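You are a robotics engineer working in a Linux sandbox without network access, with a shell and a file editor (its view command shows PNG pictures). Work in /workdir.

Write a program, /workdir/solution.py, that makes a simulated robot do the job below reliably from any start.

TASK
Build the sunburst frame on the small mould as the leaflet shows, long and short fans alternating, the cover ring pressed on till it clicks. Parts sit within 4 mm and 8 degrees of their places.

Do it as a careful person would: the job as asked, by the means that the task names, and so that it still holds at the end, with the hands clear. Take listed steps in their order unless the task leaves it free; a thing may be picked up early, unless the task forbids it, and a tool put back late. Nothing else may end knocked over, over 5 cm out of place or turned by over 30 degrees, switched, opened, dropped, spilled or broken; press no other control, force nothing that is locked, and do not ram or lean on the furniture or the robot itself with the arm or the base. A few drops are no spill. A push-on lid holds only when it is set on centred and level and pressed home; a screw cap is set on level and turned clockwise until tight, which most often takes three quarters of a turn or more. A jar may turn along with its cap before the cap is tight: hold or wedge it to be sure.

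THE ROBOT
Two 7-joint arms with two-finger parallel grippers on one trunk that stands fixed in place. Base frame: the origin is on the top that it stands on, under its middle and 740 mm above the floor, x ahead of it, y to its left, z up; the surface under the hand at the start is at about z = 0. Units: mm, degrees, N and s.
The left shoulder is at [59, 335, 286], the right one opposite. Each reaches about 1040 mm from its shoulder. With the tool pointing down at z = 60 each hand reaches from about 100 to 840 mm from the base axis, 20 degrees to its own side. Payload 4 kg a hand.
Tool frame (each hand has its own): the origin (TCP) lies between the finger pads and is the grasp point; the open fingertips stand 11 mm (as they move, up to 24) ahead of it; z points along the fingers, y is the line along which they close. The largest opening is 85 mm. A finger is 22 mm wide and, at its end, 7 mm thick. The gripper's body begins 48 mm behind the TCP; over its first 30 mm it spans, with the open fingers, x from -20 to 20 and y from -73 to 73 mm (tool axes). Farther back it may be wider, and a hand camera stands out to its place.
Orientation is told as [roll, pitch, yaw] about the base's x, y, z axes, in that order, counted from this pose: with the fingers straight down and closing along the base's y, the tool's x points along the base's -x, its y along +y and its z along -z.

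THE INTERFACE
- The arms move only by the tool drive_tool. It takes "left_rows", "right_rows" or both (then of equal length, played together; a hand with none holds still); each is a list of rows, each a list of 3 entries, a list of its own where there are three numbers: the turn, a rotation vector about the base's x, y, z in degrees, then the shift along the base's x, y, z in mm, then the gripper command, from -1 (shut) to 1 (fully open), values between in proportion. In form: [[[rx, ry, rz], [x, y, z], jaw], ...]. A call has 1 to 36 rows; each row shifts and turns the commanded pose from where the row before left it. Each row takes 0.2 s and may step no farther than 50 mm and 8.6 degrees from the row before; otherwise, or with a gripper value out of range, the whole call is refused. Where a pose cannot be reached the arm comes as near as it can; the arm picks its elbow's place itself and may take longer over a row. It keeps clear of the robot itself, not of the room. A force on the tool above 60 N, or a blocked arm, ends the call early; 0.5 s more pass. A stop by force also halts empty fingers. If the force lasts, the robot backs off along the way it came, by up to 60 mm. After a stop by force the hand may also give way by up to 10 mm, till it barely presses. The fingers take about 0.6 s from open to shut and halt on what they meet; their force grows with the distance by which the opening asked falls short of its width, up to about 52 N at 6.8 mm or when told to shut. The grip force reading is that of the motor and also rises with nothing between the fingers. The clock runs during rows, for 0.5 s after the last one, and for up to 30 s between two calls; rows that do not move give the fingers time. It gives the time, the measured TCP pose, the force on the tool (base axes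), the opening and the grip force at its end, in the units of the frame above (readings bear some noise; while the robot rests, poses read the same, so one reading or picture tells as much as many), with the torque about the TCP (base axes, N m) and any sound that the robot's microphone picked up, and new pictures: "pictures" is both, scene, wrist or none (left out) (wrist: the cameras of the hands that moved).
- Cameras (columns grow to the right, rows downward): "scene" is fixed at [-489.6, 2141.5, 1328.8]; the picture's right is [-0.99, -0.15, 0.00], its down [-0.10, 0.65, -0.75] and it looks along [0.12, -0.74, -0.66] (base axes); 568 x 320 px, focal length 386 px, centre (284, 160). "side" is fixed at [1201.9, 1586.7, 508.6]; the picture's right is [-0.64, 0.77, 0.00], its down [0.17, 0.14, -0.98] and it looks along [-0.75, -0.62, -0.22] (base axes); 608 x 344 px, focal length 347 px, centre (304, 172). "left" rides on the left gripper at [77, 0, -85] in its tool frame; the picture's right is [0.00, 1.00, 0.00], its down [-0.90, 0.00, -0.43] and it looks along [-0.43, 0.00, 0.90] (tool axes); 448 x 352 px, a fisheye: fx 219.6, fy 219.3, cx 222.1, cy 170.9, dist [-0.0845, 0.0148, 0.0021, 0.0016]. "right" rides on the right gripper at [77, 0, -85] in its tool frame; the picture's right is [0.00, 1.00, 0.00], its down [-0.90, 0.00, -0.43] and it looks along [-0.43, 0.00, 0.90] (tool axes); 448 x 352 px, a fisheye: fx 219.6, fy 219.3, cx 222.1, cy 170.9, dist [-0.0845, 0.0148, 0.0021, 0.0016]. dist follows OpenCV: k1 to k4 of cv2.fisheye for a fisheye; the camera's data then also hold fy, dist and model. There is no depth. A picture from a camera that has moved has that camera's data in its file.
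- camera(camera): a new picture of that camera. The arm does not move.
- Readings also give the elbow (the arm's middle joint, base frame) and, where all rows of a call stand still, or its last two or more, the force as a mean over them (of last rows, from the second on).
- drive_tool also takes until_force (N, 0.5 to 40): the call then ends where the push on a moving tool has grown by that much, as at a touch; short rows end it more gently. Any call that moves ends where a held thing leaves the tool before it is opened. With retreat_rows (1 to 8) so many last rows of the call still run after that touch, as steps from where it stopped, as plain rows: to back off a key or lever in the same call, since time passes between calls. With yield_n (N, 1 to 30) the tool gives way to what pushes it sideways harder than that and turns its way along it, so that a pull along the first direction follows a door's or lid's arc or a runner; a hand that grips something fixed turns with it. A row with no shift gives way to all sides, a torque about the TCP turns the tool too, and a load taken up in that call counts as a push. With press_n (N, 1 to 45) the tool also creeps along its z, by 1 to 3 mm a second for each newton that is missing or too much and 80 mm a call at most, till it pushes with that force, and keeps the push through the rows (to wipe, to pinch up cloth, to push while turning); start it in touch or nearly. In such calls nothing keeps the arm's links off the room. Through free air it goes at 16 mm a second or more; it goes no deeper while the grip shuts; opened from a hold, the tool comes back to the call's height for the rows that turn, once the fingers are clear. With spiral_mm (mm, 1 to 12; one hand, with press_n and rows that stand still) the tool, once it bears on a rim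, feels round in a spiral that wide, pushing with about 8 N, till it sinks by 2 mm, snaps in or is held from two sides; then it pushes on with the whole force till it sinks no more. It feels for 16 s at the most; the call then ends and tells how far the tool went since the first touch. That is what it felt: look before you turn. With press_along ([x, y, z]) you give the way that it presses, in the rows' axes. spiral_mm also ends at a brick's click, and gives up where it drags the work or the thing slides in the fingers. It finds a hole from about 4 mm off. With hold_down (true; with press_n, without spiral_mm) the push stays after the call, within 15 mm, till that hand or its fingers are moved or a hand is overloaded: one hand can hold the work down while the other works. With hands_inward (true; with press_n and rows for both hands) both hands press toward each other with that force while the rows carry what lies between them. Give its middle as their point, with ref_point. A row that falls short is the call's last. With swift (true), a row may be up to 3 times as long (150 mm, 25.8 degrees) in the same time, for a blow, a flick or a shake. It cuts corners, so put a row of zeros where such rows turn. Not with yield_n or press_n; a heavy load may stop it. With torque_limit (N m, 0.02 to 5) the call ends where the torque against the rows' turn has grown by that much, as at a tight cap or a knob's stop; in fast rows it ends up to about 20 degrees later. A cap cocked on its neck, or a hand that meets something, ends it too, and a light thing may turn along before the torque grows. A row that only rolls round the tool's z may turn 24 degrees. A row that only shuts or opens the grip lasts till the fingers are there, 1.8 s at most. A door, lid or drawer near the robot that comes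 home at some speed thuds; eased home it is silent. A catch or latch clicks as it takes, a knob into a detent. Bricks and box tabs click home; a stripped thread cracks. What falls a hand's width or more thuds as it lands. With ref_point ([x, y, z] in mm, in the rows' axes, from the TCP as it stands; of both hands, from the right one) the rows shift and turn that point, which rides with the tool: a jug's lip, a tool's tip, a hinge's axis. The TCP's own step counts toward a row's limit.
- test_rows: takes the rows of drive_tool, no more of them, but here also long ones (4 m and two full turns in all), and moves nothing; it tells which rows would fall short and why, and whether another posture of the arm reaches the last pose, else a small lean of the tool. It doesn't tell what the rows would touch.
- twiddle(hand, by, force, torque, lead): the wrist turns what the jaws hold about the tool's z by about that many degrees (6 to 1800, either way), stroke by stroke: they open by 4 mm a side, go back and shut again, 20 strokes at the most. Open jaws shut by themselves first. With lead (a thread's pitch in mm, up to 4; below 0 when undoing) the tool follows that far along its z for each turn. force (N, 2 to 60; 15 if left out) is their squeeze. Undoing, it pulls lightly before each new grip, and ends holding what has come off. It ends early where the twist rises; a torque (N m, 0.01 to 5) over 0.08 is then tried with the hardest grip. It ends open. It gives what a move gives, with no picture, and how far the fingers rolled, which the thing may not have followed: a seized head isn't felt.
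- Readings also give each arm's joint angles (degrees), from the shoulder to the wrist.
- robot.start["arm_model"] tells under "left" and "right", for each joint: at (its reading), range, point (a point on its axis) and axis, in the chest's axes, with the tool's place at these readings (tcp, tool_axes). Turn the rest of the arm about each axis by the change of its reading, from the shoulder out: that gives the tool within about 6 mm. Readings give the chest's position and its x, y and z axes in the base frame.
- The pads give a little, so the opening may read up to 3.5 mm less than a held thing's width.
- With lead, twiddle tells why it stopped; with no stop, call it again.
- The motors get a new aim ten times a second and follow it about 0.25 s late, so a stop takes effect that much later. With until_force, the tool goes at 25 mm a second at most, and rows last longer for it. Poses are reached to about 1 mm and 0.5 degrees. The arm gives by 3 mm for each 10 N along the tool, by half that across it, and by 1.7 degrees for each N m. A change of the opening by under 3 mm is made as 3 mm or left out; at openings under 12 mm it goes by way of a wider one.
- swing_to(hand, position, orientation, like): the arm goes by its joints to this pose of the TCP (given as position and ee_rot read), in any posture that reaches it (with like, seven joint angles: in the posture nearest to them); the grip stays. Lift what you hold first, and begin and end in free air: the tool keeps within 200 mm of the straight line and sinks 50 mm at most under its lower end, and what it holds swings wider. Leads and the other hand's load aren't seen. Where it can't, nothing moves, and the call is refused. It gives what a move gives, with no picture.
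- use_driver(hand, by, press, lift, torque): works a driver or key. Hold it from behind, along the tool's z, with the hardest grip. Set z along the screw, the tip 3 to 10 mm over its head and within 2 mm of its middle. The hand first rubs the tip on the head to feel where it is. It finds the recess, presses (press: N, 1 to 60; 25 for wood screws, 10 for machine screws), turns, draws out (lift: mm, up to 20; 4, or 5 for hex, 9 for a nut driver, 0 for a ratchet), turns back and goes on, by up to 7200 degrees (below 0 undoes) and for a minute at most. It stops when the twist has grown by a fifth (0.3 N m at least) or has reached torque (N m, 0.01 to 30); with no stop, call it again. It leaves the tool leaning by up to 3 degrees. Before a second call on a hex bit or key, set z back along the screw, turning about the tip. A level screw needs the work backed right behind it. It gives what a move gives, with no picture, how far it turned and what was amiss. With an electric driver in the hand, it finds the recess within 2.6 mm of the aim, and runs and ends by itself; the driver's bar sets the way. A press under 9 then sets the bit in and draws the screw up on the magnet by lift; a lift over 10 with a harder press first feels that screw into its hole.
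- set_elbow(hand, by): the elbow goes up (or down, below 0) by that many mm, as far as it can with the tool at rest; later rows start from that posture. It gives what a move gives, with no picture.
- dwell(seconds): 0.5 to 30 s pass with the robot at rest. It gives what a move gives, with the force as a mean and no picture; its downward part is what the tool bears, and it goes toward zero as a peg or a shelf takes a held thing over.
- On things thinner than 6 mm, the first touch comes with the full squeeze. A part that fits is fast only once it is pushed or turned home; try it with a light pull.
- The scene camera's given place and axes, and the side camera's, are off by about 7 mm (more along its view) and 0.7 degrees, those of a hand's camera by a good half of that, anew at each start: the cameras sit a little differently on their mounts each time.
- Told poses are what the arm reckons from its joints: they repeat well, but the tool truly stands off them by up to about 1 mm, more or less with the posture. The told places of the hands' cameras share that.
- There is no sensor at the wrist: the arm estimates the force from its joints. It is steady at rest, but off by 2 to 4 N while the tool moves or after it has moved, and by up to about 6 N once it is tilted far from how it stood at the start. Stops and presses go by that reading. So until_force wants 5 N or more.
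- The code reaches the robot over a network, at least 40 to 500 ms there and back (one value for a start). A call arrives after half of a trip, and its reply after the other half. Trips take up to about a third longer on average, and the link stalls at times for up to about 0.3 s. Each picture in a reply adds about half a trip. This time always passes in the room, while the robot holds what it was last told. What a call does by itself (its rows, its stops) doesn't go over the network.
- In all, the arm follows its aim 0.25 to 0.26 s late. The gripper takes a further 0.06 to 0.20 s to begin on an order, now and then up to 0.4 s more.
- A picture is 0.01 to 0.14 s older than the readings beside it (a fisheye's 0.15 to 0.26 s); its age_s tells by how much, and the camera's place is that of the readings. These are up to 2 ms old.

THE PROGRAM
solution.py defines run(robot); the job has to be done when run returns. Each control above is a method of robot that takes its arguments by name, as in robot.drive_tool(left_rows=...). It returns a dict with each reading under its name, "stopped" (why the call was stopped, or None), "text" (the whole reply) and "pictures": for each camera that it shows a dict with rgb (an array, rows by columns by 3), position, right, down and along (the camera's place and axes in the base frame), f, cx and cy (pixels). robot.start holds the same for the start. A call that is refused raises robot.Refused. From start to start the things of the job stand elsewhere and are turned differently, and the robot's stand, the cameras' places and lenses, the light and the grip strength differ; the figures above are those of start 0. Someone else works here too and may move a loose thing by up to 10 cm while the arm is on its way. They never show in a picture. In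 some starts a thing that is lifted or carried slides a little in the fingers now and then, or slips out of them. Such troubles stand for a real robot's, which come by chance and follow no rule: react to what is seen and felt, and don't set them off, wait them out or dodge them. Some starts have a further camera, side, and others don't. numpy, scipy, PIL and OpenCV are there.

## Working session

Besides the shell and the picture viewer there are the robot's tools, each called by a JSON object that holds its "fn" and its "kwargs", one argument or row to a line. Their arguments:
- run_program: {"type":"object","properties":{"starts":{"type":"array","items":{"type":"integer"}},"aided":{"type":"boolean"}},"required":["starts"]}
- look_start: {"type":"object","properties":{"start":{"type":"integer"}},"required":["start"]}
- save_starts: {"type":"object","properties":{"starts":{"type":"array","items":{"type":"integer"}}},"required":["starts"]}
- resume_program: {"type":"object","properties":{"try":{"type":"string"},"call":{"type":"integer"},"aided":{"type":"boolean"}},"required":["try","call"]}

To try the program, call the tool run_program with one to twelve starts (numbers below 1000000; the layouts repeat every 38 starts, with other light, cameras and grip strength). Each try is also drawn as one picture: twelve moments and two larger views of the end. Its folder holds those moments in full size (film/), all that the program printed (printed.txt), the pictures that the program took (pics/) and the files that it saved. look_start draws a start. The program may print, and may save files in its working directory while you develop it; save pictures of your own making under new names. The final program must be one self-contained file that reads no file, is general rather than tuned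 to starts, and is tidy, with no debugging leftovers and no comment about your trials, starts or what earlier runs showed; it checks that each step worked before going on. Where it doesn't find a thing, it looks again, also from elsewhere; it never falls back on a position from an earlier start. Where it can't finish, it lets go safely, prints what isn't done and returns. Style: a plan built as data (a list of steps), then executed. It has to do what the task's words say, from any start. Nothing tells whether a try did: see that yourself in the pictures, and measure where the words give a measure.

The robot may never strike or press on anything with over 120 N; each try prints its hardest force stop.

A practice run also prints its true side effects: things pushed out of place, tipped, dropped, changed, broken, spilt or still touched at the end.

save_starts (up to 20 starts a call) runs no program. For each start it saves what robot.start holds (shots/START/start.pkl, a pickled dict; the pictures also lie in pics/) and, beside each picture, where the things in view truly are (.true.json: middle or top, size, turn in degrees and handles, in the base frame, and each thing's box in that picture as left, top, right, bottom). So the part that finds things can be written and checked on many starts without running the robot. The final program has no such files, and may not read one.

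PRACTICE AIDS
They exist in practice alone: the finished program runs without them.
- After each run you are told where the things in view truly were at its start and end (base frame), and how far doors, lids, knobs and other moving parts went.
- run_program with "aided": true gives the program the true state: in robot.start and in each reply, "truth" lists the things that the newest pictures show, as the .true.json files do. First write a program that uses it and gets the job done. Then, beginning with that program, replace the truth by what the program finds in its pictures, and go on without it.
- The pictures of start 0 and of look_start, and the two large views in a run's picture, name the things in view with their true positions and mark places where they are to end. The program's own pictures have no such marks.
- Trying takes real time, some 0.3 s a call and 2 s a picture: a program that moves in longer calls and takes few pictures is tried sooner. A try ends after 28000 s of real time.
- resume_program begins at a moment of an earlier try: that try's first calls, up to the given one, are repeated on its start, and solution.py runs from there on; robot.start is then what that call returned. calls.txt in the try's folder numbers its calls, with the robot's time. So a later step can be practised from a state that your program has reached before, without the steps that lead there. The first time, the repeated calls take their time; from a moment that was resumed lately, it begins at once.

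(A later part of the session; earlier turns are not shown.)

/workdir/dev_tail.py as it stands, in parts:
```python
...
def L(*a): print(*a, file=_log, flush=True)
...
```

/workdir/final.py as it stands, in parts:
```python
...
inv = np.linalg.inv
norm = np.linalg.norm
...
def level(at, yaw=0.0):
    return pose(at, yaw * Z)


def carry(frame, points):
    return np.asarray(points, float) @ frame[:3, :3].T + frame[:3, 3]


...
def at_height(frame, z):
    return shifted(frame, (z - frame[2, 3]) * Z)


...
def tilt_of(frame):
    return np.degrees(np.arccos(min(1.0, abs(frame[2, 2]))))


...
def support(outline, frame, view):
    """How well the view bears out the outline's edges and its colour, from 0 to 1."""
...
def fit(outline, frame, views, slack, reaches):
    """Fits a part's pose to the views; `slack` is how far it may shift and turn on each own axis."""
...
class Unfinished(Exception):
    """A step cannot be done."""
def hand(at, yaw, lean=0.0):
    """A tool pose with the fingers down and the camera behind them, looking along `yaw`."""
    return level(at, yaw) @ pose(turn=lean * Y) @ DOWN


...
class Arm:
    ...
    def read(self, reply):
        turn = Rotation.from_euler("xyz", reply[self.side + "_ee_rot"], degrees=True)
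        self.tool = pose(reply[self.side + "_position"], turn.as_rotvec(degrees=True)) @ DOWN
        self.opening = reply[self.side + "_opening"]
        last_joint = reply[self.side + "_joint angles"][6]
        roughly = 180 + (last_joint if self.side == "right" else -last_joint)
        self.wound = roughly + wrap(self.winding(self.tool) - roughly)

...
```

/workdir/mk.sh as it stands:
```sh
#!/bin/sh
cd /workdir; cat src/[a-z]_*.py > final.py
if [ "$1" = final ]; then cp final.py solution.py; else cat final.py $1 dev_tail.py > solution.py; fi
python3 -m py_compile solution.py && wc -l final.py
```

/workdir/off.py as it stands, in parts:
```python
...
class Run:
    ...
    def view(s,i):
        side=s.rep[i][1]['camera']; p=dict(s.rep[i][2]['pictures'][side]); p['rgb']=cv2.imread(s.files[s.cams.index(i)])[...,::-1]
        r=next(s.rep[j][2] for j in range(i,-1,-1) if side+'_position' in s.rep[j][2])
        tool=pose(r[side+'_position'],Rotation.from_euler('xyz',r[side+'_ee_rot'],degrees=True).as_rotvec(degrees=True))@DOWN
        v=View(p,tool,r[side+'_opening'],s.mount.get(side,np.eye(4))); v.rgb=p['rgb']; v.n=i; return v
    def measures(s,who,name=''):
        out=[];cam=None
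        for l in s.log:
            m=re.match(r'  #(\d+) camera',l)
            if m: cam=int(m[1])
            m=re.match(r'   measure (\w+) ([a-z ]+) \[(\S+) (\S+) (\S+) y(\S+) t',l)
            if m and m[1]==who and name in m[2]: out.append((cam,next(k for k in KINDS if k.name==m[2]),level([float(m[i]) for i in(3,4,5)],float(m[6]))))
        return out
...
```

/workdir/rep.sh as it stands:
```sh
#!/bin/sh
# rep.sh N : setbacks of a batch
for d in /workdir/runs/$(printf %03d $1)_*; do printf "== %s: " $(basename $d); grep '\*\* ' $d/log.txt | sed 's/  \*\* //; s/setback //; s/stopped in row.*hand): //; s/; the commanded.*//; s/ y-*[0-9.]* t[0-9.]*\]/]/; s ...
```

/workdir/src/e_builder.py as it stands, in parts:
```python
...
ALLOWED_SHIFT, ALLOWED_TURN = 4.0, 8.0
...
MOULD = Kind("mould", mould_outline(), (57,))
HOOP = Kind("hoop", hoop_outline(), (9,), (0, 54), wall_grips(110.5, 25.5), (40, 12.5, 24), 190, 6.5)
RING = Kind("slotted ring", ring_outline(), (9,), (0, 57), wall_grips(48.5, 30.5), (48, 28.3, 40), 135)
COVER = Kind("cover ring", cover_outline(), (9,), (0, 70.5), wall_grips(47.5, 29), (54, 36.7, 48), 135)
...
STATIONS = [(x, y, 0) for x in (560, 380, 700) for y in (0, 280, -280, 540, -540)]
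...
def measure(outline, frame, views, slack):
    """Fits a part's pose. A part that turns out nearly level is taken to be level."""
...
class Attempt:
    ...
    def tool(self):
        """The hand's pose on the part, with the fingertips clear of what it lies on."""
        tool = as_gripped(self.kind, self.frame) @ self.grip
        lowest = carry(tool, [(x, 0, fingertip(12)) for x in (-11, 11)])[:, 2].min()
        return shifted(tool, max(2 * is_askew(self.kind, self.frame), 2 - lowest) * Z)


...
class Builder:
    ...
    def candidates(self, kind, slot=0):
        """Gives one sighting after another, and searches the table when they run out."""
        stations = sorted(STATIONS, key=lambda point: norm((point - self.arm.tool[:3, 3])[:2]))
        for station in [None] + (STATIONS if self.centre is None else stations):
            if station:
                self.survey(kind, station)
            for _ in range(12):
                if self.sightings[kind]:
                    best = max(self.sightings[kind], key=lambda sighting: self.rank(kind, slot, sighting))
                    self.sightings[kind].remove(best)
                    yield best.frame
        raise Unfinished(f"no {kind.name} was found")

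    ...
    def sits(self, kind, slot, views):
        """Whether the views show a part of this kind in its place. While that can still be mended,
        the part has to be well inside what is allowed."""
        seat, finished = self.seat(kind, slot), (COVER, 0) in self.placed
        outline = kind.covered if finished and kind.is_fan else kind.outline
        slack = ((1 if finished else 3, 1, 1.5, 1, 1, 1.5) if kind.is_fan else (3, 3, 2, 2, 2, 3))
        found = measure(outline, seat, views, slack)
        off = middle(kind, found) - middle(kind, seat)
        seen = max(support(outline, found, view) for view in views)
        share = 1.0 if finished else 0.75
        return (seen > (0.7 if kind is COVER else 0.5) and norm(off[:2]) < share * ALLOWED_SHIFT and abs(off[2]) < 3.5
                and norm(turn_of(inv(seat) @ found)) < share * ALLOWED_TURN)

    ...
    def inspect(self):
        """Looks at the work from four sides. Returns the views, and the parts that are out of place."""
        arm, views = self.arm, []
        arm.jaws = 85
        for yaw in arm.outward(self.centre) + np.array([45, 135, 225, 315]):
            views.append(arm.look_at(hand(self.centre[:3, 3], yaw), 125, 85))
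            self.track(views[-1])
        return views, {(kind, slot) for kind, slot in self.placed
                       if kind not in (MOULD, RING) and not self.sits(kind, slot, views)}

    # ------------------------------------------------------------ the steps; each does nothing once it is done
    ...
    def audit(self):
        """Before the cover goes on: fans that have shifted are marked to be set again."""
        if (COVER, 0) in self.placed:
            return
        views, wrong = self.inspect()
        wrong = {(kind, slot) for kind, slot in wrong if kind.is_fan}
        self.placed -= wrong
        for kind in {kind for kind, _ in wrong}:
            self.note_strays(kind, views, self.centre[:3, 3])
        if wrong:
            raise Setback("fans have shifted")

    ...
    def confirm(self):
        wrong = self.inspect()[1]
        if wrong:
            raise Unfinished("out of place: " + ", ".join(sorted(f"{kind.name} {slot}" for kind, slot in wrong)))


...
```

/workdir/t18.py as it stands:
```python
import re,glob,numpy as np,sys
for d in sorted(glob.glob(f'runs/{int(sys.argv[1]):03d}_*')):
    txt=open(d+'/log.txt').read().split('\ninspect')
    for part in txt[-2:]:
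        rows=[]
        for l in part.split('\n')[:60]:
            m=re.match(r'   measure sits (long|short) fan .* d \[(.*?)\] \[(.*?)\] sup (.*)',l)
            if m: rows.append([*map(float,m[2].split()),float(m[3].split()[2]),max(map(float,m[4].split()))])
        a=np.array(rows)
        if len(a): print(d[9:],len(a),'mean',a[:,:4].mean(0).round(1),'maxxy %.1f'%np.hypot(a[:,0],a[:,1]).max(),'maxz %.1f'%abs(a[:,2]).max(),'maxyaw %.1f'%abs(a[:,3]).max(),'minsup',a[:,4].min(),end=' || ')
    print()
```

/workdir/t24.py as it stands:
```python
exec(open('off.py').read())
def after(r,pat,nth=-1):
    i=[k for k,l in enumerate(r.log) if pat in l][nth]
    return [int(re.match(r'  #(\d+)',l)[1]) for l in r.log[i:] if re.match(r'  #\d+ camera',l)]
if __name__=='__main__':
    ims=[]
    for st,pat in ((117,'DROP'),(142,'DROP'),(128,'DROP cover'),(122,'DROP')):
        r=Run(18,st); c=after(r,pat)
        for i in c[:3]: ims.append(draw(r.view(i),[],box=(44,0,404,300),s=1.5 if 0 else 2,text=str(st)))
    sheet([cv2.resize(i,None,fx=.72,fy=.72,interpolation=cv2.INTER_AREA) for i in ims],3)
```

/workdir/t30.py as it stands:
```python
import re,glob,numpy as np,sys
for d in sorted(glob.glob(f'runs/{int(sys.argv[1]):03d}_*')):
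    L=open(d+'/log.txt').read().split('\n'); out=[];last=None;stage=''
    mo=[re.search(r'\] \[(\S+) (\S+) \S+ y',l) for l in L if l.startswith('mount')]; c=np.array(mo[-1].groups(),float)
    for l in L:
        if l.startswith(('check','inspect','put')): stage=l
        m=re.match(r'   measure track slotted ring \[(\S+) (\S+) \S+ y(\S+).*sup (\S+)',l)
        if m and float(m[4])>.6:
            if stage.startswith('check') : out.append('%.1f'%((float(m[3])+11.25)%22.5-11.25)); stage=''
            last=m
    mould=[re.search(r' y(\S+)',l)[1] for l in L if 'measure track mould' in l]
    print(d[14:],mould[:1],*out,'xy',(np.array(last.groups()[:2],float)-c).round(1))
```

```bash
cd /workdir && ./rep.sh 20 | tr '\n' ' '; echo; python3 t18.py 20; python3 t30.py 20; grep -E "measure sits long" runs/020_start174/log.txt | grep -E "y-(8[0-9]|9[0-9])\." | cut -c1-150; grep -E "^check|track slot" runs/020_start174/log.txt | grep -A1 "^check" | grep track | cut -c31-60 | tr '\n' ' '
```

```text
== 020_start164:  == 020_start165:  == 020_start166:  == 020_start167:  == 020_start168:  == 020_start169:  == 020_start170:  == 020_start171:  == 020_start172:  == 020_start173:  == 020_start174:  == 020_start175:  
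start164 16 mean [ 0.6  0.2 -0.6  0.2] maxxy 1.6 maxz 1.3 maxyaw 1.0 minsup 0.86 || start164 16 mean [-0.  -0.1 -0.2  0.1] maxxy 1.4 maxz 0.9 maxyaw 0.7 minsup 0.9 || 
start165 16 mean [-0.  -0.9 -0.9 -0.7] maxxy 1.9 maxz 2.0 maxyaw 2.0 minsup 0.83 || start165 16 mean [-0.1 -1.2 -0.6 -0.4] maxxy 2.7 maxz 1.7 maxyaw 1.4 minsup 0.86 || 
start166 16 mean [ 0.7 -0.  -0.7 -0.1] maxxy 2.6 maxz 1.9 maxyaw 1.0 minsup 0.86 || start166 16 mean [0.2 0.1 0.4 0. ] maxxy 1.4 maxz 1.0 maxyaw 1.2 minsup 0.9 || 
start167 16 mean [ 0.5 -1.  -1.1 -1.2] maxxy 2.5 maxz 1.7 maxyaw 2.7 minsup 0.86 || start167 16 mean [ 0.6 -0.8 -0.7 -0.7] maxxy 2.8 maxz 1.9 maxyaw 2.8 minsup 0.86 || 
start168 16 mean [-0.3 -1.7 -0.5 -2.3] maxxy 2.4 maxz 2.0 maxyaw 2.8 minsup 0.78 || start168 16 mean [-0.2 -1.7 -0.4 -1.9] maxxy 2.8 maxz 1.1 maxyaw 2.8 minsup 0.86 || 
start169 16 mean [-0.5 -0.  -0.5  0.2] maxxy 1.8 maxz 1.5 maxyaw 1.6 minsup 0.8 || start169 16 mean [-0.2  0.2 -0.6 -0.6] maxxy 2.2 maxz 1.6 maxyaw 2.0 minsup 0.86 || 
start170 16 mean [ 0.5  0.5 -0.5  0.8] maxxy 1.8 maxz 1.4 maxyaw 1.8 minsup 0.8 || start170 16 mean [ 0.3  0.  -0.2  1. ] maxxy 2.5 maxz 1.5 maxyaw 2.4 minsup 0.86 || 
start171 16 mean [ 0.5  0.1 -1.2  0. ] maxxy 1.8 maxz 2.2 maxyaw 0.6 minsup 0.83 || start171 16 mean [-0.2  0.1 -0.1  0.3] maxxy 1.6 maxz 1.1 maxyaw 1.8 minsup 0.81 || 
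start172 16 mean [ 0.2 -0.1 -0.7 -0. ] maxxy 1.6 maxz 1.4 maxyaw 1.2 minsup 0.88 || start172 16 mean [ 0.1  0.1 -0.6  0. ] maxxy 1.8 maxz 2.0 maxyaw 1.8 minsup 0.94 || 
start173 16 mean [-0.8 -0.6 -0.3 -0.4] maxxy 1.9 maxz 1.7 maxyaw 1.3 minsup 0.88 || start173 16 mean [-0.6 -0.7 -0.2 -0.1] maxxy 1.9 maxz 0.9 maxyaw 1.7 minsup 0.81 || 
start174 16 mean [ 0.2 -0.5 -1.5 -0.3] maxxy 2.2 maxz 3.0 maxyaw 1.8 minsup 0.83 || start174 16 mean [-0.2 -0.5 -0.5 -0.3] maxxy 2.9 maxz 1.1 maxyaw 1.9 minsup 0.86 || 
start175 16 mean [ 0.9  0.2 -0.9  0.4] maxxy 1.7 maxz 1.9 maxyaw 1.4 minsup 0.88 || start175 16 mean [ 0.2 -0.   0.1  0.4] maxxy 1.1 maxz 0.6 maxyaw 2.6 minsup 0.86 || 
164 ['90.2'] 0.0 0.4 0.7 0.7 0.5 0.4 0.2 0.2 0.1 0.5 0.5 0.2 0.2 0.1 -0.1 -0.1 0.3 xy [-0.8 -0.9]
165 ['90.1'] 0.0 -0.1 -0.3 -0.2 0.3 0.3 0.2 -0.1 0.0 -0.1 -0.2 0.0 -0.2 0.5 0.4 0.5 0.5 xy [ 0.9 -1.6]
166 ['90.0'] 0.0 -0.1 0.0 0.2 0.4 0.2 0.0 -0.2 -0.7 -0.5 -0.1 0.5 0.5 0.7 0.0 0.1 -0.1 xy [ 0.1 -1.3]
167 ['90.1'] 0.0 0.4 0.0 -0.2 -0.2 -0.7 -0.6 0.2 0.6 0.2 0.4 0.2 -0.1 0.1 1.1 1.0 0.7 xy [-0.4 -0.8]
168 ['89.8'] 0.0 -0.1 0.0 0.0 -0.2 -0.1 -0.7 -0.9 -0.3 -0.3 0.0 -0.1 -0.6 -0.8 -0.8 -0.5 0.9 xy [-1.7  0.6]
169 ['90.0'] 0.0 -0.1 -0.1 -0.2 -0.1 0.3 -0.4 -0.1 0.2 -0.1 -0.5 -0.4 -0.8 -0.4 -0.3 0.2 0.1 xy [-0.9  0.2]
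170 ['90.0'] 0.1 -0.3 -0.2 -0.4 -0.3 0.4 0.4 0.0 -0.3 -0.3 -0.2 0.6 0.5 0.3 -0.2 -0.5 -0.6 xy [-0.9 -1.5]
171 ['90.2'] -0.1 -0.2 -0.2 0.3 0.4 0.3 0.5 0.6 0.5 0.3 0.2 0.2 0.7 0.2 0.4 0.3 0.3 xy [ 0.2 -1.6]
172 ['90.0'] 0.0 0.1 0.2 0.1 0.3 0.7 0.7 0.3 0.3 0.1 0.1 0.3 0.3 0.3 -0.1 -0.1 0.0 xy [ 0.2 -0.3]
173 ['90.2'] 0.3 0.5 0.5 0.6 0.4 0.4 -0.5 0.0 0.3 0.3 0.3 -0.1 -0.1 -0.2 -0.3 0.0 0.4 xy [0.  0.7]
174 ['89.9'] 0.0 -0.2 -0.1 -0.3 -0.3 -0.7 -0.3 -0.6 -0.6 -0.8 -0.7 0.0 0.6 0.2 0.0 0.1 0.0 xy [-0.3 -2.2]
175 ['90.3'] 0.4 0.5 0.6 1.0 0.8 0.2 -1.2 -1.2 -0.6 0.6 0.8 0.9 0.4 0.0 -0.2 -0.1 -0.2 xy [-0.9 -0.7]
   measure sits long fan [503.4 -64.4 68.3 y-90.3 t0.0] d [-1.7  0.5  0.3] [0.  0.  0.3] sup 0.93
   measure sits long fan [504.9 -67.3 65.8 y-91.5 t0.0] d [ 0.  -1.4 -2.2] [ 0.   0.  -1.8] sup 0.88 0.00 0.94 0.87
   measure sits long fan [504.8 -68.0 68.3 y-91.6 t0.0] d [ 0.7 -1.7  0.3] [ 0.   0.  -1.9] sup 0.00 0.95 0.95 0.95
[503.8 -19.9 57.0 y90.0 t0.0]  [504.2 -21.3 57.0 y89.8 t0.0]  [504.0 -21.4 57.0 y89.9 t0.0]  [504.0 -21.2 57.0 y89.7 t0.0]  [504.0 -20.9 57.0 y89.7 t0.0]  [503.7 -20.8 57.0 y89.3 t0.0]  [504.1 -20.6 57.0 y89.7 t0.0]  [504.1 -20.9 57.0 y89.4 t0.0]  [503.8 -20.9 57.0 y89.4 t0.0]  [504.1 -20.5 57.0 y89.2 t0.0]  [503.8 -20.3 57.0 y89.3 t0.0]  [504.1 -20.9 57.0 y90.0 t0.0]  [504.9 -21.7 57.0 y90.6 t0.0]  [504.7 -21.8 57.0 y90.2 t0.0]  [504.8 -22.3 57.0 y90.0 t0.0]  [505.0 -21.9 57.0 y90.1 t0.0]  [504.7 -21.8 57.0 y90.0 t0.0]  [463.9 72.2 57.0 y90.6 t0.0] d 
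```

```bash
cd /workdir && cat > t35.py <<'E'
exec(open('off.py').read())
np.set_printoptions(suppress=True,linewidth=200,precision=2)
for kind in (HOOP,RING,COVER):
  R=[]
  for n in (19,20):
   for d in sorted(glob.glob(f'runs/{n:03d}_*')):
    r=Run(n,d.split('start')[1]); L=r.log; T=lambda l:np.array(re.findall(r'\[(\S+) (\S+) (\S+) y(\S+) t(\S+)\]',l)[-1],float)
    P=lambda l:np.array(re.findall(r'\[(\S+), (\S+), (\S+)\]',l)[:2],float)
    i=max(k for k,l in enumerate(L) if l.startswith('put '+kind.name)); blk=L[i:i+30]
    h=T(blk[0]); cam=int(re.match(r'  #(\d+)',next(l for l in blk if 'camera' in l))[1]); v=r.view(cam)
    pre=h[:2]
    exp=level(carry(v.tool,h[:3]),T(next(l for l in blk if 'in_hand' in l))[3])
    lev=(inv(v.tool)@level(T(next(l for l in blk if 'in_hand' in l))[:3]))[:2,3]
    f=fit(kind.outline,exp,[v],(2,2,2,1,1,2*(kind is RING)),(5,3,2,1.5)); free=(inv(v.tool)@f)[:2,3]
    op=P(blk[[k for k,l in enumerate(blk) if 'until_force' in l][0]+1]); tool=hand(op[0],op[1][2])
    st=T(next(l for l in blk if 'sits '+kind.name in l)); true=(inv(tool)@level(st[:3]))[:2,3]
    s=np.sign(pre[1]); R.append(np.r_[pre,lev,free,true,tilt_of(f)]*np.r_[[1,s]*4,1])
  R=np.array(R); print(kind.name,'true',R[:,6:8].mean(0),R[:,6:8].std(0),'tilt',R[:,8].mean())
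  for k,nm in enumerate(('pre','level','free')): e=R[:,2*k:2*k+2]-R[:,6:8]; print('  ',nm,e.mean(0),e.std(0))
E
python3 t35.py; grep -E "^(find|survey|take|comb|lay_on|note)" runs/020_start171/log.txt | cut -c1-60 | grep -v -E "^(find)" | head -30;  grep -h "sits cover" runs/020_*/log.txt | cut -c29-85 | head -9
```

```text
hoop true [ -0.06 109.98] [0.72 0.73] tilt 0.7235019931054419
   pre [-0.04  0.55] [0.67 0.82]
   level [-0.49 -0.09] [0.54 0.69]
   free [-0.37  0.05] [0.62 0.64]
slotted ring true [ 0.06 49.21] [0.47 0.56] tilt 0.2014557217133126
   pre [-0.   -0.66] [0.44 0.67]
   level [ 0.11 -0.41] [0.4  0.26]
   free [ 0.08 -0.35] [0.37 0.27]
cover ring true [-0.05 47.93] [0.57 0.65] tilt 0.3415810198251123
   pre [-0.18 -0.53] [0.5  0.63]
   level [ 0.43 -0.59] [0.44 0.36]
   free [ 0.44 -0.56] [0.41 0.36]
survey mould (560, 0, 0)
survey hoop (560, 280, 0)
survey hoop (380, 280, 0)
survey hoop (560, 0, 0)
survey hoop (380, 0, 0)
survey hoop (700, 280, 0)
survey hoop (700, 0, 0)
survey hoop (560, 540, 0)
survey hoop (380, 540, 0)
survey hoop (700, 540, 0)
survey hoop (560, -280, 0)
take hoop [477.9 -391.1 9.9 y0.0 t0.0] [-0.0 -110.5 25.5 y-0
take slotted ring [478.6 -391.3 8.9 y-0.0 t0.0] [18.6 -44.8 
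take long fan [594.1 110.6 21.1 y90.2 t0.0] [42.5 0.0 15.2 y
take long fan [635.9 110.7 21.4 y90.4 t0.0] [42.5 0.0 15.2 y
take long fan [677.8 110.3 21.3 y90.3 t0.0] [42.5 0.0 15.2 y
take long fan [551.9 110.0 21.0 y90.2 t0.0] [42.5 0.0 15.2 y
take long fan [468.0 110.2 20.9 y90.3 t0.0] [42.5 0.0 15.2 y
take long fan [510.0 110.5 20.3 y90.3 t0.0] [42.5 0.0 15.2 y
take long fan [425.9 110.3 21.2 y90.3 t0.0] [42.5 0.0 15.2 y
take long fan [383.9 110.2 20.2 y90.1 t0.0] [42.5 0.0 15.2 y
take short fan [551.6 250.6 20.5 y90.0 t0.0] [37.5 0.0 15.2 
take short fan [467.6 250.2 20.9 y90.0 t0.0] [37.5 0.0 15.2 
take short fan [383.9 250.4 20.6 y90.0 t0.0] [37.5 0.0 15.2 
take short fan [425.5 250.4 20.9 y90.0 t0.0] [37.5 0.0 15.2 
take short fan [509.7 250.3 21.1 y89.9 t0.0] [37.5 0.0 15.2 
take short fan [635.7 250.4 21.0 y90.1 t0.0] [37.5 0.0 15.2 
take short fan [677.7 250.5 21.1 y90.0 t0.0] [37.5 0.0 15.2 
take short fan [593.7 250.5 20.8 y90.0 t0.0] [37.5 0.0 15.2 
take cover ring [636.6 -257.4 9.2 y0.0 t0.0] [18.2 -43.9 29.
552.5 29.2 70.1 y90.1 t0.0] d [ 0.6  0.9 -0.4] [ 0.  0. -
553.1 29.5 69.0 y90.1 t0.0] d [ 0.8  0.2 -1.5] [0. 0. 0.]
555.7 -19.9 70.9 y90.7 t0.0] d [0.7 0.3 0.4] [ 0.  0. -0.
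555.8 -19.6 69.5 y90.7 t0.0] d [ 1.   0.2 -1. ] [0. 0. 0.
555.7 -21.9 70.8 y90.0 t0.0] d [0.4 0.1 0.3] [ 0.  0. -0.
556.7 -21.4 69.9 y90.0 t0.0] d [ 0.9 -0.8 -0.6] [ 0.  0. 
553.5 -19.6 70.9 y90.9 t0.0] d [0.  0.6 0.4] [ 0.  0. -0.
554.0 -19.3 69.9 y90.9 t0.0] d [ 0.4  0.1 -0.6] [0. 0. 0.
552.5 -19.6 71.3 y91.1 t0.0] d [-0.   0.3  0.8] [0. 0. 0.
```

```bash
cd /workdir && cat > t36.py <<'E'
exec(open('t24.py').read().split("if __name__")[0])
np.set_printoptions(suppress=True,linewidth=200,precision=1)
for st in range(164,176):
    r=Run(20,st); views=[r.view(i) for i in after(r,'inspect',-1)[:4]]
    c=[m for m in r.measures('track') if m[0]<views[0].n][-1][2]
    m=measure(MOULD.outline,c,views,(3,3,0,0,0,0)); h=measure(HOOP.outline,at_height(m,54),views,(3,3,2,2,2,3)); cv=measure(COVER.outline,at_height(c,70.5),views,(3,3,2,2,2,3))
    print(st,'mould',m[:2,3],'%.2f'%max(support(MOULD.outline,m,v) for v in views),'hoop-mould',(h-m)[:2,3],'ring-mould',(c-m)[:2,3],'cover-mould',(cv-m)[:2,3])
E
python3 t36.py
```

```text
164 mould [593.7 128. ] 0.19 hoop-mould [0.1 1.4] ring-mould [-2.8 -2. ] cover-mould [-4.9 -0.9]
165 mould [555.3 -19.1] 0.70 hoop-mould [ 0.8 -0.2] ring-mould [ 0.4 -3.1] cover-mould [ 0.5 -0.5]
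166 mould [516.5  74.5] 0.15 hoop-mould [-2. -0.] ring-mould [ 0.7 -3.8] cover-mould [ 2.  -7.3]
167 mould [554.6 -18.3] 0.64 hoop-mould [0.4 1. ] ring-mould [-0.4 -2. ] cover-mould [-0.5 -1. ]
168 mould [652.3 -61.1] 0.10 hoop-mould [-0.2  0.2] ring-mould [-4.4 -0.4] cover-mould [-5.9  0.5]
169 mould [512.2  79.8] 0.25 hoop-mould [-0.9 -1.3] ring-mould [ 0.5 -3.1] cover-mould [-0.3 -4.1]
170 mould [556.4 -19.8] 0.67 hoop-mould [1.  0.8] ring-mould [-0.9 -2.3] cover-mould [-0.7 -0.8]
171 mould [505.9 -69.3] 0.64 hoop-mould [0.8 0.2] ring-mould [-0.7 -2.1] cover-mould [-0.8 -0.9]
172 mould [556.  -20.3] 0.72 hoop-mould [0.8 0.7] ring-mould [-0.9 -1.3] cover-mould [-0.5  1.1]
173 mould [554.6 -19.4] 0.62 hoop-mould [0.1 1.3] ring-mould [-0.8  0.9] cover-mould [-1.   1.3]
174 mould [464.7  75.1] 0.17 hoop-mould [0.8 0.5] ring-mould [-0.8 -2.9] cover-mould [ 1.6 -6.7]
175 mould [554.6 -21. ] 0.64 hoop-mould [0.4 0.3] ring-mould [-0.9 -1.3] cover-mould [-0.5  0.6]
```

```bash
cd /workdir && python3 - <<'E'
p='src/e_builder.py'; s=open(p).read()
def rep(a,b):
    global s
    assert s.count(a)==1,(s.count(a),a)
    s=s.replace(a,b)
rep('''        stations = sorted(STATIONS, key=lambda point: norm((point - self.arm.tool[:3, 3])[:2]))
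        for station in [None] + (STATIONS if self.centre is None else stations):
''','''        nearest_first = sorted(STATIONS, key=lambda point: norm((point - self.arm.tool[:3, 3])[:2]))
        for station in [None] + (nearest_first if kind in self.laid_out else STATIONS):
''')
rep("norm(off[:2]) < share * ALLOWED_SHIFT and abs(off[2]) < 3.5","norm(off[:2]) < share * ALLOWED_SHIFT and off[2] < 3.5")
rep('''        """Looks at the work from four sides. Returns the views, and the parts that are out of place."""''',
    '''        """Looks at the work from four sides."""''')
rep('''        return views, {(kind, slot) for kind, slot in self.placed
                       if kind not in (MOULD, RING) and not self.sits(kind, slot, views)}
''','''        return views
''')
rep('''        views, wrong = self.inspect()
        wrong = {(kind, slot) for kind, slot in wrong if kind.is_fan}
''','''        views = self.inspect()
        wrong = {(kind, slot) for kind, slot in self.placed if kind.is_fan and not self.sits(kind, slot, views)}
''')
rep('''        wrong = self.inspect()[1]
        if wrong:
            raise Unfinished("out of place: " + ", ".join(sorted(f"{kind.name} {slot}" for kind, slot in wrong)))
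''','''        """Measures all that shows of the finished frame against the mould."""
        views = self.inspect()
        self.centre = measure(MOULD.outline, self.centre, views, (3, 3, 0, 0, 0, 0))
        wrong = [kind.name + (f" in slot {slot}" if kind.is_fan else "") for kind, slot in self.placed
                 if kind not in (MOULD, RING) and not self.sits(kind, slot, views)]
        if wrong:
            raise Unfinished("out of place: " + ", ".join(sorted(wrong)))
''')
open(p,'w').write(s)
E
./mk.sh
```

```text
1145 final.py
```

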